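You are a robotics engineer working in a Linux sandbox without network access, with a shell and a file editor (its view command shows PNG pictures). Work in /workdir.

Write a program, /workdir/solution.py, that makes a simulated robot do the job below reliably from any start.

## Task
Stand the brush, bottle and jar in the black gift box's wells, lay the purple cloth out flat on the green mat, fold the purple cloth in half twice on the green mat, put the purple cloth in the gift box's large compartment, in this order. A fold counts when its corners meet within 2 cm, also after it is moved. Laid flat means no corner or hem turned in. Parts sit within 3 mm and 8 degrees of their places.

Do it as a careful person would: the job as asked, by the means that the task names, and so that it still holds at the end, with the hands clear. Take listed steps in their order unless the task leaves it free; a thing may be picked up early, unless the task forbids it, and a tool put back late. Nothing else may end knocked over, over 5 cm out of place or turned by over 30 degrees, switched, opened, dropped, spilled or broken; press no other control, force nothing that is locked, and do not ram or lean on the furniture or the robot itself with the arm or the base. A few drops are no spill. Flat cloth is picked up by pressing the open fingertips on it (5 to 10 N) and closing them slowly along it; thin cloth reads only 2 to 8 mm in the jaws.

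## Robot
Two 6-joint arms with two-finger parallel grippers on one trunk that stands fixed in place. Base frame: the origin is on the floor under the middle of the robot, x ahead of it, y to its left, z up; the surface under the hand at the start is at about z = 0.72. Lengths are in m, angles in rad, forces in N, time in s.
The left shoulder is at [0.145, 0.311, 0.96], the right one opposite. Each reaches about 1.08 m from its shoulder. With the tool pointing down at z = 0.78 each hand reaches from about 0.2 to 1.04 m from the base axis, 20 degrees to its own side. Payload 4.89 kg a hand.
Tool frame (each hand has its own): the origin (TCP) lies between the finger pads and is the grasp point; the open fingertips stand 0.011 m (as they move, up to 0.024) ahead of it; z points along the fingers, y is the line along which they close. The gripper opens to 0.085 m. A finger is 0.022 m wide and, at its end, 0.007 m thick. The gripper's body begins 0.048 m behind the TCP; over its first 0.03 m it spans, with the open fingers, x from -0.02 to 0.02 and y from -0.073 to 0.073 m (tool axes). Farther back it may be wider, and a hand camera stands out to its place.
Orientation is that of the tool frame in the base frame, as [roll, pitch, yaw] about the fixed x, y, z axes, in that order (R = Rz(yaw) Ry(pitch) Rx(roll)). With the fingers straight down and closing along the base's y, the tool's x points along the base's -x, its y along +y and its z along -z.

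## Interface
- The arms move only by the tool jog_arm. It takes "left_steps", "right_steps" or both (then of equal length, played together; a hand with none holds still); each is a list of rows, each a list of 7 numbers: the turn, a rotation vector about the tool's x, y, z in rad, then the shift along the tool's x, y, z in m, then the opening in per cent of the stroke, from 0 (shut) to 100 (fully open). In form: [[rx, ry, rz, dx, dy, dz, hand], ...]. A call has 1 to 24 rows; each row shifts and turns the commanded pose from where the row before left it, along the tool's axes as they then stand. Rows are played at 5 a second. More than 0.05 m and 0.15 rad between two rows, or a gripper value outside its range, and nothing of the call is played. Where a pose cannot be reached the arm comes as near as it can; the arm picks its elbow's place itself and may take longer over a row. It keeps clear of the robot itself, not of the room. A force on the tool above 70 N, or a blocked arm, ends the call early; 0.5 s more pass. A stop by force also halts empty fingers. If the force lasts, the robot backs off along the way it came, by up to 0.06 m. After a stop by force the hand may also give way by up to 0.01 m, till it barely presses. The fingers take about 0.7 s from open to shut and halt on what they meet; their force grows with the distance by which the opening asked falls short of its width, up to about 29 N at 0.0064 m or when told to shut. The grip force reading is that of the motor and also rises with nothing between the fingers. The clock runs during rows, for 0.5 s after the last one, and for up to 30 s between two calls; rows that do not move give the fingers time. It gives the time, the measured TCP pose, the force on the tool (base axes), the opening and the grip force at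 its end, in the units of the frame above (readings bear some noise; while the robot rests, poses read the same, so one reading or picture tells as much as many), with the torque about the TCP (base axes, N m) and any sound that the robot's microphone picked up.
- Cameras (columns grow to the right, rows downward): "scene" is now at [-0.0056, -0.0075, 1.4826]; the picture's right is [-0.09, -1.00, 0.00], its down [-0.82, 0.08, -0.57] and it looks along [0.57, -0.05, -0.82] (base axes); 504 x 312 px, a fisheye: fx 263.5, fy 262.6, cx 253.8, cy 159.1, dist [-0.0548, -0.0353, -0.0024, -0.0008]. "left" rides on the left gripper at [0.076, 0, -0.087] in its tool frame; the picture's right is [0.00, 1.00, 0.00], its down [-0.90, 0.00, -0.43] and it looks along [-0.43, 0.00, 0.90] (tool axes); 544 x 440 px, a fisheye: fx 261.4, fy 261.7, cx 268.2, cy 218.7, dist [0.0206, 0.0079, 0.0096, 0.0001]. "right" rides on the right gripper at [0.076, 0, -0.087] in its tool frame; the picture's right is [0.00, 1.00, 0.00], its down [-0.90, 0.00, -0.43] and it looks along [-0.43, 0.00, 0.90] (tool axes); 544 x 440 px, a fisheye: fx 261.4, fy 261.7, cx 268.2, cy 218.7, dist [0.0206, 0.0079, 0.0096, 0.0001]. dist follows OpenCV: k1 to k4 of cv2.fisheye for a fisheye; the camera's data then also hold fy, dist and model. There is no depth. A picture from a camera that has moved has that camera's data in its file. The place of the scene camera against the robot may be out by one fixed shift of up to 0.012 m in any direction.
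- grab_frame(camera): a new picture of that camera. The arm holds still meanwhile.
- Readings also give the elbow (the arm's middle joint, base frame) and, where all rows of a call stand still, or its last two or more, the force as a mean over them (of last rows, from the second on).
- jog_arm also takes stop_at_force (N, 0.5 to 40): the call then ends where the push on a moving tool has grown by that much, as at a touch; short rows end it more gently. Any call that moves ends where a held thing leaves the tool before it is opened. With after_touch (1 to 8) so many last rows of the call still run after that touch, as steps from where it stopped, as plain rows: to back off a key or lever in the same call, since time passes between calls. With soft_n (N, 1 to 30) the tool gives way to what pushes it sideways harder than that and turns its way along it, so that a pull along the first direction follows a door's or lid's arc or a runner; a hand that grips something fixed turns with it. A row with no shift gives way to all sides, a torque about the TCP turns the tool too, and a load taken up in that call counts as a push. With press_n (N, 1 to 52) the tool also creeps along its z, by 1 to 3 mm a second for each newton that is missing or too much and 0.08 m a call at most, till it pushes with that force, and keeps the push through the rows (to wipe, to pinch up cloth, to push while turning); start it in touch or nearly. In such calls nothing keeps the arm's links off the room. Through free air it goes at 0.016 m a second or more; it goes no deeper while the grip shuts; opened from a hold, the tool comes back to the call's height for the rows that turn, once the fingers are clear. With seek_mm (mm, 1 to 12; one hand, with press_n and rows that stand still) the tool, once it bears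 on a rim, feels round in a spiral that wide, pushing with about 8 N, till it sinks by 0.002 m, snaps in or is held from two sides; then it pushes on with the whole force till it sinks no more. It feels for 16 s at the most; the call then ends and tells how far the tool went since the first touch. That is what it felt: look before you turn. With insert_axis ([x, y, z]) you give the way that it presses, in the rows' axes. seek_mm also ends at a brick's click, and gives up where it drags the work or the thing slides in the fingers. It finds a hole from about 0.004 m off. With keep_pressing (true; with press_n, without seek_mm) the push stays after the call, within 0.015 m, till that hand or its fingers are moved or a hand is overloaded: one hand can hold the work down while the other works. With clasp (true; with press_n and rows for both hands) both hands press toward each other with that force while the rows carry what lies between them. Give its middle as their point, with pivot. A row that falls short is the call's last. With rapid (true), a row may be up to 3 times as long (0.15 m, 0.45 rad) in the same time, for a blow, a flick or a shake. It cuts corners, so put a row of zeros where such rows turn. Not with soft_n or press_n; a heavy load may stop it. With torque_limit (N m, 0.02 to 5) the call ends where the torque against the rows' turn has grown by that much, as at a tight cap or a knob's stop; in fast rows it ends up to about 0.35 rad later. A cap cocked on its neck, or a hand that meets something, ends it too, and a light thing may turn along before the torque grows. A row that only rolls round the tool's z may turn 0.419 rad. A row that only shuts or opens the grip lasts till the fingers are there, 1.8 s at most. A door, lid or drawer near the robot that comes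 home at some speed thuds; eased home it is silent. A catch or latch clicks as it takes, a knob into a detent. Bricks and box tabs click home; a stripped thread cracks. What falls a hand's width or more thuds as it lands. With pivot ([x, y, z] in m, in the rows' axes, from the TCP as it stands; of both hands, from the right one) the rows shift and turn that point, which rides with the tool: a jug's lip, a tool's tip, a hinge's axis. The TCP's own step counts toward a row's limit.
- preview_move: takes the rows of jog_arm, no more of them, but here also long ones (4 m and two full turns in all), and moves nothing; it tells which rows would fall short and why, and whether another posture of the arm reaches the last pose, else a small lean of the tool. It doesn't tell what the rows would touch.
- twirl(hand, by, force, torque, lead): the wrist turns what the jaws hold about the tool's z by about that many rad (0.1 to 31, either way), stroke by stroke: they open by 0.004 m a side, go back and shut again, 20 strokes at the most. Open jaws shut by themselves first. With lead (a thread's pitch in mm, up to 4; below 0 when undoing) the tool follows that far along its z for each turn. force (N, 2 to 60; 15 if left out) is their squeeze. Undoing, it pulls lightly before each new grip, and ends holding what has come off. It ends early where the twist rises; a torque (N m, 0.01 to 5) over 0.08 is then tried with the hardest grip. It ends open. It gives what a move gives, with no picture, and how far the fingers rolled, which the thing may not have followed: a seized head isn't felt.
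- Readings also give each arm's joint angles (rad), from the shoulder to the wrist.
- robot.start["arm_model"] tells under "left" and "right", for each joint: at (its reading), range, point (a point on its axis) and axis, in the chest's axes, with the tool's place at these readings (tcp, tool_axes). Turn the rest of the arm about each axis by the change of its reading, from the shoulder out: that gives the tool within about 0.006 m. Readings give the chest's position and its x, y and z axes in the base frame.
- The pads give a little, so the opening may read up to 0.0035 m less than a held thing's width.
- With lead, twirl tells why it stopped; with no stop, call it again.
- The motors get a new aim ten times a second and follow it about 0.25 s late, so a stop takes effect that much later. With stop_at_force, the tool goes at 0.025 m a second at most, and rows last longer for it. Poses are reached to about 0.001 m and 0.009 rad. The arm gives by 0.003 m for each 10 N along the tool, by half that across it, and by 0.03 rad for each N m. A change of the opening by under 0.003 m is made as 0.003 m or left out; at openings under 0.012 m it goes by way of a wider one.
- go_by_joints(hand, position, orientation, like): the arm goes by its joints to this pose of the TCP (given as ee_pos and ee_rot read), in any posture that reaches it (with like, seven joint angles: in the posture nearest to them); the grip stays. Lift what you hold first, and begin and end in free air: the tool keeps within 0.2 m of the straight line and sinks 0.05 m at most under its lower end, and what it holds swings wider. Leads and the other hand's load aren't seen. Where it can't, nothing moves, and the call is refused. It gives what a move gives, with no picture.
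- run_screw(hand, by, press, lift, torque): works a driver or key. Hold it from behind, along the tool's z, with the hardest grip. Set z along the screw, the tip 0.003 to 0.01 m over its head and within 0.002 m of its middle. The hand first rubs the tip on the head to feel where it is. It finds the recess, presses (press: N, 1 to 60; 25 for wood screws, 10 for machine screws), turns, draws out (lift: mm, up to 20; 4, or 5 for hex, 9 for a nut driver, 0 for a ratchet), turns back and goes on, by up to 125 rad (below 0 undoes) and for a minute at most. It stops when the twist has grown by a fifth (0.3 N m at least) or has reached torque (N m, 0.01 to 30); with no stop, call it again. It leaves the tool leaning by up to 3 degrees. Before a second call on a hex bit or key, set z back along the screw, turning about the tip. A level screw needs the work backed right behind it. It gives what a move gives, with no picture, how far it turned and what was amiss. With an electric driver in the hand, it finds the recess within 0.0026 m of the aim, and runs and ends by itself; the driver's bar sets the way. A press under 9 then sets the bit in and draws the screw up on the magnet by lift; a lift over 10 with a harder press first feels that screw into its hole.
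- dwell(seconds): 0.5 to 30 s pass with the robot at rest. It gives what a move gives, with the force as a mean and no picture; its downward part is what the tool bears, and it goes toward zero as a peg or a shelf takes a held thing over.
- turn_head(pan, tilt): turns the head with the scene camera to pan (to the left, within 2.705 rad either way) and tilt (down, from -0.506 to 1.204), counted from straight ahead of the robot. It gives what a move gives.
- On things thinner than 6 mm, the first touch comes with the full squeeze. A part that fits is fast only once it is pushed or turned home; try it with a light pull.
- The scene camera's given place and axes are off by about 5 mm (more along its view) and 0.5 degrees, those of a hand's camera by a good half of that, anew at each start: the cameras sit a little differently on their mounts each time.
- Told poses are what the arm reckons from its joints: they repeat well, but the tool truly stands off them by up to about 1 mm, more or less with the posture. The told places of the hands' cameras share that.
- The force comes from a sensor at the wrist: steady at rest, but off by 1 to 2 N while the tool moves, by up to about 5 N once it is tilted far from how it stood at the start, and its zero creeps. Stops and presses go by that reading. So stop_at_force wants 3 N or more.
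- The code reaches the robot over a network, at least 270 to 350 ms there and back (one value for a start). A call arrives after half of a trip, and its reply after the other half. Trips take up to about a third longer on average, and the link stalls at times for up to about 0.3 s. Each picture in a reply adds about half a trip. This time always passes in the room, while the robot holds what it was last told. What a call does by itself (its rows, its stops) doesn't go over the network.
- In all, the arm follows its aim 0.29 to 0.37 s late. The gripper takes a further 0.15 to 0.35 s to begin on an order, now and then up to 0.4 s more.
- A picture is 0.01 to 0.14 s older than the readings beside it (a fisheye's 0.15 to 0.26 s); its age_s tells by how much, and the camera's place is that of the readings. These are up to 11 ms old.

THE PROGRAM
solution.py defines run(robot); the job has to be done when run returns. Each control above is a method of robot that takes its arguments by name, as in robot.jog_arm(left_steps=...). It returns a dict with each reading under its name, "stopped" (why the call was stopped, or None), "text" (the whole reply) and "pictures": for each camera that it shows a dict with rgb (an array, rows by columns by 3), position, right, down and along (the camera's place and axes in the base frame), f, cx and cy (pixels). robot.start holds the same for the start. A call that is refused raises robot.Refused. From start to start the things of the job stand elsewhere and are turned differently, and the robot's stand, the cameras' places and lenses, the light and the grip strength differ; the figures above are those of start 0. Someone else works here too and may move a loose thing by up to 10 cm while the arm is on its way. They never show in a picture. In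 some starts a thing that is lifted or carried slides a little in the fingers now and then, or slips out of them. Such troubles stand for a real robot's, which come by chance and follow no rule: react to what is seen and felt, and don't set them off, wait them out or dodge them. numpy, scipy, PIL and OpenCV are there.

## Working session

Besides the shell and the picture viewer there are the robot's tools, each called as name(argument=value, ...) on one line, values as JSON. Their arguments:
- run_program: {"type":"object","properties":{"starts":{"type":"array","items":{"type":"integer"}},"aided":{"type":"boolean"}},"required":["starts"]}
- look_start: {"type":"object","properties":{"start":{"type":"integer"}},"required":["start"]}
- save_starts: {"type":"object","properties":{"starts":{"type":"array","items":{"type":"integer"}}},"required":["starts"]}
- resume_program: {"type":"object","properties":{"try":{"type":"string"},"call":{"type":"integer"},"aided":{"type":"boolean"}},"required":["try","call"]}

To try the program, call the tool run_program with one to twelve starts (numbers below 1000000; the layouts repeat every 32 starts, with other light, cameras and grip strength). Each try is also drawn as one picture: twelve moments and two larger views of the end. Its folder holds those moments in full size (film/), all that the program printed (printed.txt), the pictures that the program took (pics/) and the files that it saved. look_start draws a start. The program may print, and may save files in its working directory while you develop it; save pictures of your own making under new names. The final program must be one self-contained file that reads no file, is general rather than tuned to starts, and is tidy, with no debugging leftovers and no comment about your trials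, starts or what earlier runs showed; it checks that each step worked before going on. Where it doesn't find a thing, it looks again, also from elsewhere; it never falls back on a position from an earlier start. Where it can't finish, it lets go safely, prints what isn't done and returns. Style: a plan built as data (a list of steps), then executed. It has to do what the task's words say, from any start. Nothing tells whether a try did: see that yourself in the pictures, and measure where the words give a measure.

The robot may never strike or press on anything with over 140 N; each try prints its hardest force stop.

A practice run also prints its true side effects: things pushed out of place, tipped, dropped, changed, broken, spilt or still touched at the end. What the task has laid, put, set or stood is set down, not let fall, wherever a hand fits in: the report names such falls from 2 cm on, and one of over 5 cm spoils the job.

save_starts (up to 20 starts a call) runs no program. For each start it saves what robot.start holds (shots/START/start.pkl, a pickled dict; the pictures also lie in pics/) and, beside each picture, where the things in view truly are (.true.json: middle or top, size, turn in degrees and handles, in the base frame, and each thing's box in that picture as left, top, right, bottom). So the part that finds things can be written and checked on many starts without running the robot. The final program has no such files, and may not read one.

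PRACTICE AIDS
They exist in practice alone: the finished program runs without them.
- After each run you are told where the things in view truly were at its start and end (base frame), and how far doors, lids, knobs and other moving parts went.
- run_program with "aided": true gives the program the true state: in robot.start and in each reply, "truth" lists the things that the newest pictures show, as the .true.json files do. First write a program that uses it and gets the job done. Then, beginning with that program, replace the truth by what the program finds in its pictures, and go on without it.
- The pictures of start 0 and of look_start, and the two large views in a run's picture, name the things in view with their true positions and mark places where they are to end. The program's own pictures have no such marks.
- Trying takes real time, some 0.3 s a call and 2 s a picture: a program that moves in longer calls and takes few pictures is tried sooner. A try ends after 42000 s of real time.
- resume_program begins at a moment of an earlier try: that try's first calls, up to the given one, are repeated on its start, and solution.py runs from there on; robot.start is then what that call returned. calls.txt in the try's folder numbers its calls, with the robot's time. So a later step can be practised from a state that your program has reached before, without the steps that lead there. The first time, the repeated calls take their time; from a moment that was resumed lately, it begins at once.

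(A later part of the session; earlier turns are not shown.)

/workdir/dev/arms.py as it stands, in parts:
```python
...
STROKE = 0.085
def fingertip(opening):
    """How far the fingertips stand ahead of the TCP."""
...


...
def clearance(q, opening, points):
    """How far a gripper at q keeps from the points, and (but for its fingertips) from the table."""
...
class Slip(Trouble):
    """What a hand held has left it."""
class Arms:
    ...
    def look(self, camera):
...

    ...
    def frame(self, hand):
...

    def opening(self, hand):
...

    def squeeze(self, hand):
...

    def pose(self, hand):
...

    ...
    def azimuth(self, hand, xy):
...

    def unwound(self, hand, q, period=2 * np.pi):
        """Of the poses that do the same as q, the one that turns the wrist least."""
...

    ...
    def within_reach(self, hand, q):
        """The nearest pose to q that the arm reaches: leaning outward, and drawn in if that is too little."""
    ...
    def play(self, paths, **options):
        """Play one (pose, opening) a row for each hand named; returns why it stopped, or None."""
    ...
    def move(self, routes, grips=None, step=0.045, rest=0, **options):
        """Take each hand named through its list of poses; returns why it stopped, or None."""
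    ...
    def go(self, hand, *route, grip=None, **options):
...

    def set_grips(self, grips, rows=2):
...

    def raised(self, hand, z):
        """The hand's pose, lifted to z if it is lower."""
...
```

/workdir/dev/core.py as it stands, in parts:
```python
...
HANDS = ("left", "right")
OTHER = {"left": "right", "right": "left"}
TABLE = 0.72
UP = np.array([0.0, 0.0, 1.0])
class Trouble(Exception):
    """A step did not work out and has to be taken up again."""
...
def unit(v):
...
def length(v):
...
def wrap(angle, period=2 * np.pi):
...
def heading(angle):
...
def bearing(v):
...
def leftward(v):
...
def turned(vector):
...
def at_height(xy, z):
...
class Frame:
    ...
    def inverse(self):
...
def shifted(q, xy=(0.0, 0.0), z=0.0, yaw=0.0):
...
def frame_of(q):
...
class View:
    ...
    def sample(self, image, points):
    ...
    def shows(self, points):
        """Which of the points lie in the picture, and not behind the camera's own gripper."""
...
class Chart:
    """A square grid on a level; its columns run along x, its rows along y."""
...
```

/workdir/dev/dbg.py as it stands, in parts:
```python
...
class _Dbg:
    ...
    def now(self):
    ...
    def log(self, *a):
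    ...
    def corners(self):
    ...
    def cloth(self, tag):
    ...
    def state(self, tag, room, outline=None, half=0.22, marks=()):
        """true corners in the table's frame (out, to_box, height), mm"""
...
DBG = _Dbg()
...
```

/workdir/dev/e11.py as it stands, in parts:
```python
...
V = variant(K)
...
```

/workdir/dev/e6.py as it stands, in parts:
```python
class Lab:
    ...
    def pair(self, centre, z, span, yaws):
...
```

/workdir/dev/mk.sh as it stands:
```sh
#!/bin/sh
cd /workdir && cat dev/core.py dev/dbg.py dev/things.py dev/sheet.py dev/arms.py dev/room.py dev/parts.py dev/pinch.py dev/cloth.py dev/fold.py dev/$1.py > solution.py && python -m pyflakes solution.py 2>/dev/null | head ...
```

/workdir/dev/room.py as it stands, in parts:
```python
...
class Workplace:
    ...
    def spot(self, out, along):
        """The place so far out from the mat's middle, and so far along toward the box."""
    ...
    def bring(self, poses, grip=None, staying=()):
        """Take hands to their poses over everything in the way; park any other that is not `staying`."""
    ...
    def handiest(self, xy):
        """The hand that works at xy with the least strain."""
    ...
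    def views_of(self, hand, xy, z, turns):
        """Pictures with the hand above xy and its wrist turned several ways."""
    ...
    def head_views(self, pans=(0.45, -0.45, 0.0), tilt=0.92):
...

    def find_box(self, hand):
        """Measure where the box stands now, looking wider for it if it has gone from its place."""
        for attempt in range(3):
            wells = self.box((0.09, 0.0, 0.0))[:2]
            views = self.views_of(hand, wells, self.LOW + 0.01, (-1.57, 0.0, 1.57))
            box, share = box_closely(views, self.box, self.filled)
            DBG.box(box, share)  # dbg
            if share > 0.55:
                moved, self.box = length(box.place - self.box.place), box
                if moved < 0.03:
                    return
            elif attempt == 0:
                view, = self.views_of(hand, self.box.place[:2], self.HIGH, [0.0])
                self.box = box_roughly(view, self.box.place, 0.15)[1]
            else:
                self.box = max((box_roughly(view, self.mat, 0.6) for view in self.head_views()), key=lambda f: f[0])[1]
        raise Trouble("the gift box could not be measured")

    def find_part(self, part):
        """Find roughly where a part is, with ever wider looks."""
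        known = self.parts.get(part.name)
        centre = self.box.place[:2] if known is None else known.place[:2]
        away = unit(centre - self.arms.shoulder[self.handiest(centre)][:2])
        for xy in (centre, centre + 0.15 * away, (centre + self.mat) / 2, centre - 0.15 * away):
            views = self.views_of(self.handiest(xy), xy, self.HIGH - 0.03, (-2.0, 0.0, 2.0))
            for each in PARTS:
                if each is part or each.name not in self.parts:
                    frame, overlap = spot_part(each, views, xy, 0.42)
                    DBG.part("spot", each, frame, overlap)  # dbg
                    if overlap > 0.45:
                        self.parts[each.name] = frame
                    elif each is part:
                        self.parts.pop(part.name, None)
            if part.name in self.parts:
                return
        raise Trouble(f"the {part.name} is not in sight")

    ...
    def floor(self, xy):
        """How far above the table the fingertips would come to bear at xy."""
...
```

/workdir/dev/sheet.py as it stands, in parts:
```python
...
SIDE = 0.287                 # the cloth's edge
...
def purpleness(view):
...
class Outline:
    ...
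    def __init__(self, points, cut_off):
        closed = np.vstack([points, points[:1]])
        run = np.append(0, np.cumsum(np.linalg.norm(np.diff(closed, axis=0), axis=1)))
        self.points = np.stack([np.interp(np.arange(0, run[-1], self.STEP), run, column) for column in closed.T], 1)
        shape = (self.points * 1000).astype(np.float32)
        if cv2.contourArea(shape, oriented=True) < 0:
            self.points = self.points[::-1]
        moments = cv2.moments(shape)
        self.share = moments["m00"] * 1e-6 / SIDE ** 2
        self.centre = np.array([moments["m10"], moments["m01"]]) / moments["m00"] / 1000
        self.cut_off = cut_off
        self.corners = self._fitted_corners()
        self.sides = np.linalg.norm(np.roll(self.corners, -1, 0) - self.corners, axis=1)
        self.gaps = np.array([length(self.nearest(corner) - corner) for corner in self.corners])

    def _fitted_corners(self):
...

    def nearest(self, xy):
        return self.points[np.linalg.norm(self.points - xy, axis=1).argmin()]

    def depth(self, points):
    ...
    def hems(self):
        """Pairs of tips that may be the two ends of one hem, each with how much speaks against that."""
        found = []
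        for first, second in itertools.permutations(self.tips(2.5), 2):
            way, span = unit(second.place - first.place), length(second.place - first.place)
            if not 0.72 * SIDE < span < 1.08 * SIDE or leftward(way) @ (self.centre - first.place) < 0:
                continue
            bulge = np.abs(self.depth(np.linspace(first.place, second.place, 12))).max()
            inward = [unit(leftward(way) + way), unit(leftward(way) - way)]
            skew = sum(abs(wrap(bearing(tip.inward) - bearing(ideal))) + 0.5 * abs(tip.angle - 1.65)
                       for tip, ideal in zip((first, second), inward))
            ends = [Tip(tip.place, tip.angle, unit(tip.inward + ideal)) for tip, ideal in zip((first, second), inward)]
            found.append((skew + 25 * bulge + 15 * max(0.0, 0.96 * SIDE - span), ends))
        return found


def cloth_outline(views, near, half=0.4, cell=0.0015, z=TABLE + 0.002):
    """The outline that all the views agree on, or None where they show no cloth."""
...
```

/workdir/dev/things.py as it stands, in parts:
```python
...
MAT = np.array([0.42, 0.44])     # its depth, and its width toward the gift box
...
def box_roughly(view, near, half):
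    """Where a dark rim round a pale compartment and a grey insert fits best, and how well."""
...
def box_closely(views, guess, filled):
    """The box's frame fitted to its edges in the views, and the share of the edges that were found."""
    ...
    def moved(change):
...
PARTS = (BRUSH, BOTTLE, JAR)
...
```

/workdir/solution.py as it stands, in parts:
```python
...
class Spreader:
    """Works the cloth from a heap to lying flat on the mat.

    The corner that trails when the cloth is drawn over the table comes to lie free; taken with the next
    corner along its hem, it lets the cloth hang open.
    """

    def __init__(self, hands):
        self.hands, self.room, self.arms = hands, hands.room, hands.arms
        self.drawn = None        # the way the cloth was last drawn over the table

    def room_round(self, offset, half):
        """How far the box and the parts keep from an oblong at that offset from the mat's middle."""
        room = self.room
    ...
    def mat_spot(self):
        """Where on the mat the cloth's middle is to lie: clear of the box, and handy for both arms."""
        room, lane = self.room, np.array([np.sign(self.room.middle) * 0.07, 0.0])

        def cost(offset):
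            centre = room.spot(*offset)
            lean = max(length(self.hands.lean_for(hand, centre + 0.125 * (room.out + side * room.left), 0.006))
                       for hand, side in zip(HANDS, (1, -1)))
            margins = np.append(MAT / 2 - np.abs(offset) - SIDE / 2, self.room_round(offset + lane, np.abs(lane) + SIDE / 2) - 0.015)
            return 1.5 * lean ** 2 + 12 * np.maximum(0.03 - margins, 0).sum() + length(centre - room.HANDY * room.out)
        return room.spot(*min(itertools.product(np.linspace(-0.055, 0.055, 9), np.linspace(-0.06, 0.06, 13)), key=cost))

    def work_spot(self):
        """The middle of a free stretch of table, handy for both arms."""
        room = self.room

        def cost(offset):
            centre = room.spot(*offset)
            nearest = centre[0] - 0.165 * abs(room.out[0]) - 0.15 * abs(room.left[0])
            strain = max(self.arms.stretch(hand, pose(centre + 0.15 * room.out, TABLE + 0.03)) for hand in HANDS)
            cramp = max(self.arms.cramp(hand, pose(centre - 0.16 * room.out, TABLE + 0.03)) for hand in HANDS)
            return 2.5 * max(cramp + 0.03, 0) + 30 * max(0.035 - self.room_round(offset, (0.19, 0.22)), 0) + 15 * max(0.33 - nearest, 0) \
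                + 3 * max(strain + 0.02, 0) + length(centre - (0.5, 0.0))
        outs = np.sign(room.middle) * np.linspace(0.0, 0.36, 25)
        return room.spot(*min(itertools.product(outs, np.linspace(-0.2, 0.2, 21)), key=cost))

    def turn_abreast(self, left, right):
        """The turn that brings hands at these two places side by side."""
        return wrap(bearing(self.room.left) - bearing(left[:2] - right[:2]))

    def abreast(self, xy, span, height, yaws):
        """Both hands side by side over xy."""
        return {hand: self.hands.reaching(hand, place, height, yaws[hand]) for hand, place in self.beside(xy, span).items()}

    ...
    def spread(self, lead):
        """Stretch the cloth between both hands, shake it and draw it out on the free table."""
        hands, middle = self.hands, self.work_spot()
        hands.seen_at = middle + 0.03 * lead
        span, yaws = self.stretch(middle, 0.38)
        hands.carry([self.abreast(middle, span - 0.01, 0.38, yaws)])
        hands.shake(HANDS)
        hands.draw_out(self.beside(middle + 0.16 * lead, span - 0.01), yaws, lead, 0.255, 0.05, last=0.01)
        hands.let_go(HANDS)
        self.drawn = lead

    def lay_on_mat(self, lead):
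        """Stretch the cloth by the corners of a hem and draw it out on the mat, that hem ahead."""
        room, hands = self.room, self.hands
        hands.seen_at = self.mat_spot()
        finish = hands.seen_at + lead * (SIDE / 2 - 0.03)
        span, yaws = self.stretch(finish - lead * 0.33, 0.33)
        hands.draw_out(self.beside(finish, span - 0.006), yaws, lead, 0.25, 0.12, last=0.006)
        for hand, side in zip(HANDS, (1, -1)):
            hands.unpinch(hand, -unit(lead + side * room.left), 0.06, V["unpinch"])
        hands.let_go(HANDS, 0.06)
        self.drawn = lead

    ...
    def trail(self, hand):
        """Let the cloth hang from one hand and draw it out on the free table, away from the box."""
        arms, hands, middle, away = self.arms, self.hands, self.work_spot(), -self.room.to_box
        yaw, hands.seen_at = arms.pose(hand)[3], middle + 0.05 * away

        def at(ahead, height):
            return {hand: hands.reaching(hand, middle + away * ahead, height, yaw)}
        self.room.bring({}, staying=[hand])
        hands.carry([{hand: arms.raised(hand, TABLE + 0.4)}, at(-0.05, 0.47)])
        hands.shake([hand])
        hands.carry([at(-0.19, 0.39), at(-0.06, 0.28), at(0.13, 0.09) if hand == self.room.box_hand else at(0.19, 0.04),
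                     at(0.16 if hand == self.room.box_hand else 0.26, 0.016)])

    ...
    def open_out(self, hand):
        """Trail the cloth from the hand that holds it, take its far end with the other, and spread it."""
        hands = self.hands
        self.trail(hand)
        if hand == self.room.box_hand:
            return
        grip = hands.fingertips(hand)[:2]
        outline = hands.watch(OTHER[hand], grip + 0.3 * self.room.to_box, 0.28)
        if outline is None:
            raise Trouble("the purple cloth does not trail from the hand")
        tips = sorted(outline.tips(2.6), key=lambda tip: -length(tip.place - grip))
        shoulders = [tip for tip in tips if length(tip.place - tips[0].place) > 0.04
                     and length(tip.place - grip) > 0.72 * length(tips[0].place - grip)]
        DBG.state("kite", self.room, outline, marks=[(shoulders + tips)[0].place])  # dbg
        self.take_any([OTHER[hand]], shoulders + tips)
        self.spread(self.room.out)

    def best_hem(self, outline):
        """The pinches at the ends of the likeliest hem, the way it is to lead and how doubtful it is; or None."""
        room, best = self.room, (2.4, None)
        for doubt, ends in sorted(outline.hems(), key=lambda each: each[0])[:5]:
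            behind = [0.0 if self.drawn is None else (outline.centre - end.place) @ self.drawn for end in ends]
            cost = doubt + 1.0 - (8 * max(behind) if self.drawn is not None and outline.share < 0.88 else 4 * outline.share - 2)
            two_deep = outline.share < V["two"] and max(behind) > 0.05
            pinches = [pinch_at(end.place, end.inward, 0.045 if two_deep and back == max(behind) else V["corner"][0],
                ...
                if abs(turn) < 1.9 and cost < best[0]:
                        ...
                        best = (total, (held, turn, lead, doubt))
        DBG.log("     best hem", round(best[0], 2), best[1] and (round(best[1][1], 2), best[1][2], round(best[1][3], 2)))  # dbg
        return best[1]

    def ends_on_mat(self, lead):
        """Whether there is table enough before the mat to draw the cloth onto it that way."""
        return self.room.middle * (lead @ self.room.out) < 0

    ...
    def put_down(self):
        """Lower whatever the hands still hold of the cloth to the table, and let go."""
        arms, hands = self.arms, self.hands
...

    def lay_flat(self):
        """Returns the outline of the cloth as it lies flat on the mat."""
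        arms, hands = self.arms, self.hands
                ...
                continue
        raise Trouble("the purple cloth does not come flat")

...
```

```bash
cd /workdir; python - <<'E'
def sub(f,a,b,n=1):
    s=open(f).read(); assert s.count(a)>=1,(f,a); open(f,'w').write(s.replace(a,b) if n==0 else s.replace(a,b,n))
R='dev/room.py'
s=open(R).read(); i=s.index('    def find_box(self, hand):'); j=s.index('    def find_part(self, part):')
s=s[:i]+'''    def find_box(self, hand):
        """Measure where the box stands now, looking wider for it if it has gone from its place."""
        guess = self.box
        for attempt in range(4):
            views = self.views_of(hand, guess((0.09, 0.0, 0.0))[:2], self.LOW + 0.01, (-1.57, 0.0, 1.57))
            box, share = box_closely(views, guess, self.filled)
            DBG.box(box, share)  # dbg
            if share > 0.55 and length(box.place - guess.place) < 0.03:
                for part in PARTS:
                    if part.well in self.filled:
                        self.parts[part.name] = box * self.box.inverse() * self.parts[part.name]
                self.box = box
                return views
            if share > 0.55:
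                guess = box
            elif attempt < 2:
                view, = self.views_of(hand, guess.place[:2], self.HIGH, [1.5 * attempt])
                guess = box_roughly(view, guess.place, 0.15)[1]
            else:
                guess = max((box_roughly(view, self.mat, 0.6) for view in self.head_views()), key=lambda found: found[0])[1]
        raise Trouble("the gift box could not be measured")

'''+s[j:]
open(R,'w').write(s)

S='dev/sheet.py'
sub(S,'''        self.gaps = np.array([length(self.nearest(corner) - corner) for corner in self.corners])
''','''        self.middle = self.corners.mean(0)
        self.reaches = np.array([((self.points - self.middle) @ unit(corner - self.middle)).max() for corner in self.corners])
''')
sub(S,'''    def nearest(self, xy):
        return self.points[np.linalg.norm(self.points - xy, axis=1).argmin()]
''','''    def halving(self, way):
        """The ends of the line that halves the outline and runs about along `way`, the second further that way."""
        ends, across = ([pair.mean(0) for pair in np.split(self.corners[np.argsort(self.corners @ each)], 2)]
                        for each in (way, -leftward(way)))
        line = unit(unit(ends[1] - ends[0]) + leftward(unit(across[1] - across[0])))
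        return [self.middle + line * ((end - self.middle) @ line) for end in ends]

    def beside(self, tip, toward, distance):
        """The edge so far from a tip toward another place, and the way along it."""
        index = np.linalg.norm(self.points - tip, axis=1).argmin()
        steps = np.array([distance - 0.02, distance, distance + 0.02]) / self.STEP
        before, edge, after = min((self.points[(index + (side * steps).astype(int)) % len(self.points)] for side in (1, -1)),
                                  key=lambda points: length(points[2] - toward))
        return edge, unit(after - before)
''')
sub(S,"15 * max(0.0, 0.96 * SIDE - span)","30 * max(0.0, 0.96 * SIDE - span)")
E
cat > dev/pinch.py <<'E'

# ---------------------------------------------------------------- hands on the cloth

# The fingers are set down round `place`, `opening` apart along `inward`, and meet `shift` further that way.
# They may be turned off that line by up to `swing`.
Pinch = namedtuple("Pinch", "place inward opening shift swing", defaults=[0.0, 0.0])


def pinch_at(edge, inward, margin, opening, swing=0.7):
    """A pinch whose outer finger starts `margin` inside the cloth's edge, while the inner one stands still."""
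    return Pinch(edge + (margin + opening / 2) * inward, inward, opening, opening / 2, swing)


def trailing(hang, run):
    """A path of (way still to go, height) that sweeps the hem of hanging cloth along for `run`, and lays it out."""
    return [(hang + run + 0.03, hang + 0.035), (hang + run, hang - 0.008),
            (0.9 * hang + 0.25 * run, 0.9 * hang - 0.008), (0.45 * hang, 0.42 * hang)]


class Pincher:
    """Looks at the cloth, pinches it up, carries it and lets it go."""

    def __init__(self, room):
        self.room, self.arms = room, room.arms
        self.seen_at = None

    def holds(self, hand):
        return self.arms.grip[hand] == 0 and self.arms.opening(hand) > 0.001 and self.arms.squeeze(hand) > 3

    def holding(self):
        return [hand for hand in HANDS if self.holds(hand)]

    def fingertips(self, hand):
        return self.arms.frame(hand)(UP * fingertip(self.arms.opening(hand)))

    def watch(self, hand, xy, height=0.33, turns=(0.0,), z=TABLE + 0.002):
        """The cloth's outline as one hand's camera shows it from above xy, or None."""
        room, arms, views = self.room, self.arms, []
        for turn in sorted(turns, reverse=bool(arms.pose(hand)[3] > arms.azimuth(hand, xy))):
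            yaw = arms.azimuth(hand, xy) + turn
            over = pose(xy + heading(yaw) * (0.066 - 0.12 * height), TABLE + height, yaw)
            room.bring({hand: over}, STROKE, staying=self.holding())
            views.append(arms.look(hand))
        return cloth_outline(views, xy, z=z)

    def find(self, height=0.33, **how):
        """The whole outline of the cloth, which lies free; looked for ever further afield."""
        room, xy = self.room, self.seen_at
        elsewhere = [room.spot(room.middle + out, along) for along in (-0.3, 0.05, 0.4) for out in (0.1, -0.12)]
        if xy is None:
            outline = cloth_outline(room.head_views(), room.mat, 0.8, 0.004)
            xy = elsewhere.pop(0) if outline is None else outline.centre
        for _ in range(10):
            outline = self.watch(room.handiest(xy), xy, height, **how)
            if outline is not None and not outline.cut_off:
                self.seen_at = outline.centre
                return outline
            if outline is not None:
                xy, height = outline.centre, min(height + 0.05, 0.45)
            elif elsewhere:
                xy, height = elsewhere.pop(0), 0.38
        self.seen_at = None
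        raise Trouble("the purple cloth is not in sight")

    def tips_at(self, xy, height, yaw, lean, opening):
        """The pose with the fingertips over xy, the lowest of them `height` above the table."""
        axes = frame_of(pose(xy, 0, yaw, lean)).axes
        rise = np.abs(axes[2, :2]) @ (0.011, opening / 2 + 0.007)
        place = at_height(xy, TABLE + height + rise) - axes[:, 2] * fingertip(opening)
        return pose(place, place[2], yaw, lean)

    def lean_for(self, hand, xy, height, opening=0.0, least=(0.0, 0.0)):
        """How the hand must lean, from `least` on outward, to have its fingertips there."""
        leans = least + np.arange(0, 1.2, 0.02)[:, None] * unit(xy - self.arms.shoulder[hand][:2])
        return next((lean for lean in leans if self.arms.stretch(hand, self.tips_at(xy, height, 0.0, lean, opening)) <= 0), leans[-1])

    def reaching(self, hand, xy, height, yaw, lean=(0.0, 0.0), opening=0.0):
        """The same, leaning as the arm needs it, and higher where the gripper would meet something."""
        obstacles = self.room.obstacles()
        for extra in np.arange(0, 0.1, 0.004):
            q = self.tips_at(xy, height + extra, yaw, self.lean_for(hand, xy, height + extra, opening, lean), opening)
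            if clearance(q, opening, obstacles) > -0.003:
                break
        return q

    def pinch_poses(self, hand, pinch, turn, least):
        """The ways to set both fingertips down for a pinch that is to be turned later, each with its cost."""
        arms, obstacles, xy = self.arms, self.room.obstacles(), pinch.place
        swings = [swing for swing in (0.0, -0.2, 0.2, -0.4, 0.4, -0.7, 0.7) if abs(swing) <= pinch.swing]
        for swing, side in itertools.product(swings, (-1, 1)):
            yaw = arms.unwound(hand, pose(xy, TABLE, bearing(pinch.inward) + swing + side * np.pi / 2))[3]
            way = heading(yaw) * np.sign(heading(yaw) @ (xy - arms.shoulder[hand][:2]))
            way *= -1 if arms.cramp(hand, pose(xy, TABLE + 0.02)) > 0 else 1
            for lean in way * (way @ least + np.arange(0, 0.9, 0.04)[:, None]):
                q = self.tips_at(xy, self.room.floor(xy), yaw, lean, pinch.opening)
                if arms.stretch(hand, shifted(q, z=0.015)) <= -0.004 and arms.cramp(hand, q) <= 0:
                    free = clearance(q, pinch.opening, obstacles)
                    twist = max(arms.twist(hand, q), arms.twist(hand, shifted(q, yaw=turn)))
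                    if free > 0.004 and twist < arms.ROLL - 0.1:
                        yield 2 * abs(swing) + length(lean) + 0.15 * twist + 50 * max(0.01 - free, 0), q
                    break

    def best_poses(self, pinches, turn=0.0):
        """How awkward the pinches are at the least, and the poses for them; None if they cannot be made."""
        others = {hand: self.arms.pose(hand) for hand in self.holding() if hand not in pinches}
        middle = np.mean([pinch.place for pinch in pinches.values()], 0)
        leans = {hand: 0.15 * unit(middle - pinch.place) * (0 < length(middle - pinch.place) < 0.08) for hand, pinch in pinches.items()}
        best = (np.inf, None)
        for choice in itertools.product(*(self.pinch_poses(hand, pinches[hand], turn, leans[hand]) for hand in pinches)):
            cost, poses = sum(cost for cost, _ in choice), dict(zip(pinches, (q for _, q in choice)))
            if cost < best[0]:
                apart = self.arms.apart({**poses, **others}) if len(poses) + len(others) == 2 else 1.0
                cost += 20 * max(0.04 - apart, 0)
                if apart > 0.005 and cost < best[0]:
                    best = (cost, poses)
        return best

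    def easiest(self, pinches):
        """The pinches shared out among the hands in the least awkward way."""
        shares = [dict(zip(hands, pinches)) for hands in (HANDS, HANDS[::-1])]
        return min(shares, key=lambda share: self.best_poses(share)[0])

    def still_there(self, hand, outline, xy):
        """Whether the hand's camera shows the cloth round xy where the outline has it."""
        view, chart = self.arms.look(hand), Chart(xy, 0.07, 0.005, TABLE + 0.003)
        depth = outline.depth(chart.points[..., :2].reshape(-1, 2)).reshape(chart.size, -1)
        telling = view.shows(chart.points) & (np.abs(depth) > 0.007)
        wrong = ((view.sample(purpleness(view), chart.points) > 0) != (depth > 0))[telling]
        wrong.sum() > 3 and DBG.log("     still there", wrong.sum(), telling.sum())  # dbg
        return wrong.sum() <= 0.05 * telling.sum() + 3

    def approach(self, poses, openings, outline=None):
        """Bring the fingertips to just above their places; given an outline, see that the cloth has not been moved."""
        self.room.bring({hand: shifted(q, z=0.07) for hand, q in poses.items()}, STROKE, staying=self.holding())
        if outline and not all(self.still_there(hand, outline, q[:2]) for hand, q in poses.items()):
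            raise Trouble("the purple cloth has been moved")
        self.arms.move({hand: [shifted(q, z=0.035), shifted(q, z=0.016)] for hand, q in poses.items()}, openings, rest=2)

    def touch_down(self, hands, force=4):
        """Lower the hands till one of them bears."""
        self.arms.move({hand: [shifted(self.arms.pose(hand), z=-0.035)] for hand in hands}, step=0.008, stop_at_force=force)

    def stroking(self, hand, inward, gaps, shift):
        """Rows that set the fingers to these gaps along the table, and move the hand inward by `shift` of each change."""
        q, line = self.arms.pose(hand), unit(self.arms.frame(hand).axes[:2, 1])
        line *= np.sign(line @ inward)
        return [(shifted(q, line * shift * (gaps[0] - gap), fingertip(gap) - fingertip(gaps[0])), gap) for gap in gaps]

    def nip(self, pinches, press):
        """Press the open fingertips on the cloth, close them along it and lift; returns the hands that missed."""
        arms = self.arms
        self.touch_down(pinches)
        shares = np.concatenate([np.ones(4), np.linspace(1, 0, 9), np.zeros(3)])
        with contextlib.suppress(Slip):
            arms.play({hand: self.stroking(hand, pinch.inward, shares * pinch.opening, pinch.shift / pinch.opening)
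                       for hand, pinch in pinches.items()}, press_n=press)
            DBG.log("     press", [(hand, np.round(arms.readings[hand + "_force"], 1), round(self.fingertips(hand)[2] - TABLE, 4)) for hand in pinches])  # dbg
            arms.move({hand: [shifted(arms.pose(hand), z=0.015)] for hand in pinches}, step=0.008, rest=1)
        DBG.log("     nip", [(hand, arms.pose(hand)[3:].round(2), arms.opening(hand), self.holds(hand)) for hand in pinches])  # dbg
        return [hand for hand in pinches if not self.holds(hand) or arms.opening(hand) < 0.0014]

    def pinch(self, pinches, outline=None, turn=0.0, again=True):
        """Take hold of the cloth; with `again`, a hand that misses has a second and wider try."""
        arms, poses = self.arms, self.best_poses(pinches, turn)[1]
        if poses is None:
            raise Trouble("there is no room to pinch the purple cloth")
        self.approach(poses, {hand: pinches[hand].opening for hand in poses}, outline)
        missed = self.nip(pinches, 7)
        if missed and again:
            wider = {hand: pinches[hand]._replace(opening=pinches[hand].opening + 0.012, shift=pinches[hand].shift * 1.25) for hand in missed}
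            arms.set_grips({hand: wider[hand].opening for hand in missed})
            arms.move({hand: [shifted(poses[hand], pinch.shift / 4 * pinch.inward, 0.016)] for hand, pinch in wider.items()}, rest=1)
            missed = self.nip(wider, 9)
        elif missed:
            self.unpinch({hand: pinch.inward for hand, pinch in pinches.items()}, 0.055, 0.0)
        if missed:
            raise Trouble("the fingers missed the purple cloth")

    def carry(self, legs, **options):
        """Take the hands through legs of {hand: pose}, and see that they still hold the cloth."""
        self.arms.move({hand: [leg[hand] for leg in legs] for hand in legs[0]}, **options)
        if not all(self.holds(hand) for hand in legs[0]):
            raise Slip("the purple cloth slipped from the fingers")

    def legs(self, ends, turns, lead, path, opening=0.0):
        """The poses along a path of (way still to go, height) to `ends`, with each hand's yaw and lean as in `turns`."""
        return [{hand: self.reaching(hand, end - lead * back, height, turns[hand][0], turns[hand][1:], opening)
                 for hand, end in ends.items()} for back, height in path]

    def draw_out(self, legs):
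        self.carry(legs[:1], rest=2)
        self.carry(legs[1:], step=0.025)

    def shake(self, hands):
        arms, swing = self.arms, 0.09 * self.room.out
        arms.play({hand: [(arms.within_reach(hand, shifted(arms.pose(hand), -swing * k)), 0.0) for k in (1, 0, 1, 0, 0)]
                   for hand in hands}, rapid=True)

    def let_go(self, hands, opening=0.045, ahead=(0.0, 0.0)):
        arms = self.arms
        arms.play({hand: [(shifted(arms.pose(hand), np.multiply(ahead, share)), opening) for share in (0.0, 0.3, 0.7, 1.0)] for hand in hands})
        arms.move({hand: [shifted(arms.pose(hand), z=0.05)] for hand in hands})

    def unpinch(self, inwards, opening, shift, press=4):
        """Press the fingertips down and open them, the hand moving outward by `shift` of that, which smooths a ridge."""
        arms = self.arms
        self.touch_down(inwards, 3)
        gaps = np.concatenate([[0.0], np.linspace(0.012, opening, 7), [opening]])
        rows = {hand: self.stroking(hand, inward, gaps, shift) for hand, inward in inwards.items()}
        arms.play({hand: [(rows[hand][0][0], arms.grip[hand])] * 2 + rows[hand][1:] for hand in rows}, press_n=press)
        DBG.log("     unpinch", [(hand, np.round(arms.readings[hand + "_force"], 1), round(self.fingertips(hand)[2] - TABLE, 4)) for hand in inwards])  # dbg
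        arms.move({hand: [shifted(arms.pose(hand), z=0.05)] for hand in inwards})
E
cat > dev/cloth.py <<'E'

# ---------------------------------------------------------------- laying the cloth out flat

class Spreader:
    """Works the cloth from a heap to lying flat on the mat.

    The corner that trails when the cloth is drawn over the table comes to lie free; taken with the next
    corner along its hem, it lets the cloth hang open.
    """

    CORNER_REACH = 0.198         # how far from the middle a corner is seen that lies flat

    def __init__(self, hands):
        self.hands, self.room, self.arms = hands, hands.room, hands.arms
        self.drawn = None        # the way the cloth was last drawn over the table

    def mat_spot(self):
        """Where on the mat the cloth's middle is to lie: clear of the box, and handy for both arms."""
        room, lane = self.room, np.array([np.sign(self.room.middle) * 0.07, 0.0])

        def cost(offset):
            centre = room.spot(*offset)
            lean = max(length(self.hands.lean_for(hand, centre + 0.125 * (room.out + side * room.left), 0.006))
                       for hand, side in zip(HANDS, (1, -1)))
            margins = np.append(MAT / 2 - np.abs(offset) - SIDE / 2, room.free_round(offset + lane, np.abs(lane) + SIDE / 2) - 0.015)
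            return 1.5 * lean ** 2 + 12 * np.maximum(0.03 - margins, 0).sum() + length(centre - room.HANDY * room.out)
        return room.spot(*min(itertools.product(np.linspace(-0.055, 0.055, 9), np.linspace(-0.06, 0.06, 13)), key=cost))

    def work_spot(self):
        """The middle of a free stretch of table, handy for both arms."""
        room = self.room

        def cost(offset):
            centre = room.spot(*offset)
            nearest = centre[0] - 0.165 * abs(room.out[0]) - 0.15 * abs(room.left[0])
            strain = max(self.arms.stretch(hand, pose(centre + 0.15 * room.out, TABLE + 0.03)) for hand in HANDS)
            cramp = max(self.arms.cramp(hand, pose(centre - 0.16 * room.out, TABLE + 0.03)) for hand in HANDS)
            return 2.5 * max(cramp + 0.03, 0) + 30 * max(0.035 - room.free_round(offset, (0.19, 0.22)), 0) + 15 * max(0.33 - nearest, 0) \
                + 3 * max(strain + 0.02, 0) + length(centre - (0.5, 0.0))
        outs = np.sign(room.middle) * np.linspace(0.0, 0.36, 25)
        return room.spot(*min(itertools.product(outs, np.linspace(-0.2, 0.2, 21)), key=cost))

    def turn_abreast(self, left, right):
        """The turn that brings hands at these two places side by side."""
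        return wrap(bearing(self.room.left) - bearing(left[:2] - right[:2]))

    def beside(self, xy, span):
        return {hand: xy + side * span / 2 * self.room.left for hand, side in zip(HANDS, (1, -1))}

    def abreast(self, xy, span, height, turns):
        """Both hands side by side over xy."""
        return self.hands.legs(self.beside(xy, span), turns, self.room.out, [(0.0, height)])[0]

    def stretch(self, xy, height):
        """Lift the cloth with both hands and draw it just taut; returns the hands' distance and how they are turned."""
        arms, hands = self.arms, self.hands
        left, right = map(hands.fingertips, HANDS)
        turns = {hand: np.array([arms.pose(hand)[3] + self.turn_abreast(left, right), 0.0, 0.0]) for hand in HANDS}
        span = max(length(left - right) - 0.005, 0.11)
        hands.carry([{hand: shifted(arms.pose(hand), z=0.12) for hand in HANDS}, self.abreast(xy, span, height, turns)])
        free = OTHER[self.room.box_hand]
        hands.carry([{free: self.abreast(xy, min(span + 0.3, 0.86 - span), height, turns)[free]}], step=0.006, stop_at_force=3.5)
        taut = length(hands.fingertips("left") - hands.fingertips("right"))
        DBG.log("     span", round(span, 3), round(taut, 3)); DBG.held("taut", arms, HANDS, self.room.out)  # dbg
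        return taut, turns

    def set_down(self, finish, span, turns, lead, run):
        """Draw the stretched cloth out up to `finish`, and smooth out the corners that were held."""
        hands, ends = self.hands, self.beside(finish, span)
        inwards = {hand: -unit(lead + side * self.room.left) for hand, side in zip(HANDS, (1, -1))}
        back = {hand: ends[hand] + V["back"] * inwards[hand] for hand in HANDS}
        hands.draw_out(hands.legs(ends, turns, lead, trailing(0.25, run) + [(0.025, 0.045), (0.0, 0.032)])
                       + hands.legs(back, turns, lead, [(0.0, 0.01)], 0.06))
        hands.unpinch(inwards, 0.06, V["pin"])
        self.drawn = lead

    def spread(self, lead):
        """Stretch the cloth between both hands, shake it and draw it out on the free table."""
        hands, middle = self.hands, self.work_spot()
        hands.seen_at = middle + 0.03 * lead
        span, turns = self.stretch(middle, 0.38)
        hands.carry([self.abreast(middle, span - 0.01, 0.38, turns)])
        hands.shake(HANDS)
        self.set_down(middle + 0.15 * lead, span - 0.008, turns, lead, 0.05)

    def lay_on_mat(self, lead):
        """Stretch the cloth by the corners of a hem and draw it out on the mat, that hem ahead."""
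        self.hands.seen_at = self.mat_spot()
        finish = self.hands.seen_at + lead * (SIDE / 2 - 0.04)
        span, turns = self.stretch(finish - lead * 0.33, 0.33)
        self.set_down(finish, span - 0.006, turns, lead, 0.12)

    def iron(self, outline):
        """Stroke outward the corner that is drawn in most, and with it the next if that needs it too."""
        hands = self.hands
        strokes = [pinch_at(outline.middle + unit(outline.corners[i] - outline.middle) * 0.205,
                            unit(outline.middle - outline.corners[i]), -0.004, 0.07)
                   for i in np.argsort(outline.reaches)[:2] if outline.reaches[i] < self.CORNER_REACH + 0.002]
        for count in (2, 1):
            share = hands.easiest(strokes[:count])
            cost, poses = hands.best_poses(share)
            if poses and (cost < 2.5 or count == 1):
                hands.approach({hand: shifted(q, share[hand].inward * 0.029, 0.006) for hand, q in poses.items()}, dict.fromkeys(poses, 0.012))
                hands.unpinch({hand: stroke.inward for hand, stroke in share.items()}, 0.07, 0.5)
                return

    def trail(self, hand):
        """Let the cloth hang from one hand and draw it out on the free table, away from the box."""
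        room, arms, hands, middle = self.room, self.arms, self.hands, self.work_spot()
        middle += room.to_box * max(0.0, -0.12 - (middle - room.mat) @ room.to_box)
        yaw, hands.seen_at = arms.pose(hand)[3], middle - 0.05 * room.to_box

        def at(ahead, height):
            return {hand: hands.reaching(hand, middle - room.to_box * ahead, height, yaw)}
        room.bring({}, staying=[hand])
        hands.carry([{hand: arms.raised(hand, TABLE + 0.4)}, at(-0.05, 0.47)])
        hands.shake([hand])
        last = [at(0.13, 0.09), at(0.16, 0.016)] if hand == room.box_hand else [at(0.19, 0.04), at(0.26, 0.016)]
        hands.carry([at(-0.19, 0.39), at(-0.06, 0.28)] + last)

    def take_any(self, hands, pinches):
        """Make the first of the pinches that one of these hands can get at."""
        shares = [{hand: pinch} for hand in hands for pinch in pinches]
        self.hands.pinch(next((share for share in shares if self.hands.best_poses(share)[1]), shares[0]))

    def edge_pinch(self, outline, tip, toward):
        """A pinch along the very edge beside a tip, which takes only the outermost of several layers."""
        edge, way = outline.beside(tip.place, toward, 0.035)
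        return Pinch(edge + leftward(way) * np.sign(leftward(way) @ (outline.centre - edge)) * V["edge"], way, 0.046, 0.0, 0.2)

    def take_up(self, outline, by_edge):
        """Take a heap with one hand, at a tip or by the edge beside one."""
        room = self.room
        tips = sorted(outline.tips(), key=lambda tip: 0.05 * abs(tip.angle - 1.4) - length(tip.place - outline.centre)
                      + room.dice.uniform(0, 0.03) * by_edge)
        DBG.state("heap", room, outline, marks=[tips[0].place])  # dbg
        self.take_any([OTHER[room.box_hand], room.box_hand],
                      [self.edge_pinch(outline, tip, outline.centre + room.dice.normal(size=2)) if by_edge
                       else pinch_at(tip.place, tip.inward, 0.007, 0.048) for tip in tips])

    def open_out(self, hand):
        """Trail the cloth from the hand that holds it, take its far end with the other, and spread it."""
        hands = self.hands
        self.trail(hand)
        if hand == self.room.box_hand:
            return
        grip = hands.fingertips(hand)[:2]
        outline = hands.watch(OTHER[hand], grip + 0.3 * self.room.to_box, 0.28)
        if outline is None:
            raise Trouble("the purple cloth does not trail from the hand")
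        tips = sorted(outline.tips(2.6), key=lambda tip: -length(tip.place - grip))
        shoulders = [tip for tip in tips if length(tip.place - tips[0].place) > 0.04
                     and length(tip.place - grip) > 0.72 * length(tips[0].place - grip)]
        DBG.state("kite", self.room, outline, marks=[(shoulders + tips)[0].place])  # dbg
        self.take_any([OTHER[hand]], [pinch_at(tip.place, tip.inward, 0.007, 0.048) for tip in shoulders + tips])
        self.spread(self.room.out)

    def best_hem(self, outline, idle):
        """The pinches at the ends of the likeliest hem, their turn, the way to lead and the doubt; or None.

        The longer no headway has been made, the more the choice is left to chance.
        """
        room, best = self.room, (3.0, None)
        for doubt, ends in sorted(outline.hems(), key=lambda each: each[0])[:5]:
            behind = [0.0 if self.drawn is None else (outline.centre - end.place) @ self.drawn for end in ends]
            cost = doubt + 1.0 - (8 * max(behind) if self.drawn is not None and outline.share < 0.93 else 4 * outline.share - 2)
            cost += room.dice.uniform(-0.3, 0.3) * idle
            pinches = [self.edge_pinch(outline, end, other.place) if outline.share < 0.56 and idle and back == max(behind) > 0.05
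                       else pinch_at(end.place, end.inward, *V["corner"]) for end, other, back in zip(ends, ends[::-1], behind)]
            for lead, (left, right) in ((room.out, pinches[::-1]), (-room.out, pinches)):
                turn, held = self.turn_abreast(left.place, right.place), dict(left=left, right=right)
                if abs(turn) < 1.9 and cost < best[0]:
                    total = cost + 0.3 * (self.hands.best_poses(held, turn)[0] + abs(turn) + (not self.ends_on_mat(lead)))
                    if total < best[0]:
                        best = (total, (held, turn, lead, doubt))
        DBG.log("     best hem", round(best[0], 2), "idle", idle, best[1] and (round(best[1][1], 2), best[1][2], round(best[1][3], 2)))  # dbg
        return best[1]

    def ends_on_mat(self, lead):
        """Whether there is table enough before the mat to draw the cloth onto it that way."""
        return self.room.middle * (lead @ self.room.out) < 0

    def put_down(self):
        """Lower whatever the hands still hold of the cloth to the table, and let go."""
        arms, hands = self.arms, self.hands
        for _ in range(3):
            with contextlib.suppress(Trouble):
                high = [hand for hand in hands.holding() if arms.place(hand)[2] > TABLE + 0.07]
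                if high:
                    arms.move({hand: [hands.reaching(hand, hands.fingertips(hand)[:2], 0.03, arms.pose(hand)[3])] for hand in high})
                shut = [hand for hand in HANDS if arms.grip[hand] == 0]
                if shut:
                    hands.let_go(shut)
                return

    def lay_flat(self):
        """Returns the outline of the cloth as it lies flat on the mat."""
        arms, hands = self.arms, self.hands
        self.drawn, widest, idle, takes, ironed = None, 0.0, 0, 0, 0
        for _ in range(36):
            if DBG.now() > V["cap"]: raise SystemExit  # dbg
            try:
                if len(hands.holding()) == 1 and arms.place(hands.holding()[0])[2] > TABLE + 0.12:
                    arms.set_grips({OTHER[hands.holding()[0]]: STROKE})
                    self.open_out(hands.holding()[0])
                self.put_down()
                outline = hands.find()
                if outline.share > 0.93 and self.room.on_mat(outline.points):
                    DBG.state("rough", self.room, outline, 0.18)  # dbg
                    if outline.reaches.min() > self.CORNER_REACH - 0.001 * ironed:
                        return outline
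                    if ironed < 4 and outline.reaches.min() > 0.168:
                        ironed += 1
                        self.iron(outline)
                        continue
                idle = 0 if outline.share > min(widest + 0.04, 0.93) else idle + 1
                widest, ironed = max(widest, outline.share), 0
                hem = self.best_hem(outline, idle) if idle < 3 + 2 * (outline.share > 0.75) and outline.share > 0.3 else None
                if hem is None:
                    self.take_up(outline, by_edge=takes % 2 == 1 or DBG.packet and takes == 0)
                    widest, takes = 0.0, takes + 1
                    self.open_out(hands.holding()[0])
                    continue
                pinches, turn, lead, doubt = hem
                DBG.state("hem", self.room, outline, marks=[each.place for each in pinches.values()])  # dbg
                hands.pinch(pinches, turn=turn)
                self.drawn = None
                (self.lay_on_mat if doubt < 1.0 and outline.share > 0.55 and self.ends_on_mat(lead) else self.spread)(lead)
            except Trouble as trouble:
                DBG.log("TROUBLE", trouble)  # dbg
                continue
        raise Trouble("the purple cloth does not come flat")
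E
cat >> dev/room.py <<'E'


    def free_round(self, offset, half):
        """How far the box and the parts keep from an oblong at that offset from the mat's middle."""
        points = (self.obstacles()[:, :2] - self.mat) @ np.transpose([self.out, self.to_box])
        return (np.abs(points - offset) - half).max(1).min()

    def on_mat(self, points):
        return bool((np.abs((points - self.mat) @ np.transpose([self.out, self.to_box])) < MAT / 2).all())
E
tail -n 18 dev/room.py | head -12
```

```text
        rim = oblong(BOX[:2] - BOX_WALL, 0.004)[0]
        clouds = [self.box(at_height(rim, z)) for z in (BOX[2], BOX[2] - 0.012)]
        for part in PARTS:
            if part is not but and part.name in self.parts:
                points = np.vstack([piece.points for piece in part.pieces])
                if not part.round:
                    points = at_height(oblong((part.width, 0.1), 0.005)[0], part.height)
                clouds.append(self.parts[part.name](points))
        return np.vstack(clouds)


    def free_round(self, offset, half):
```

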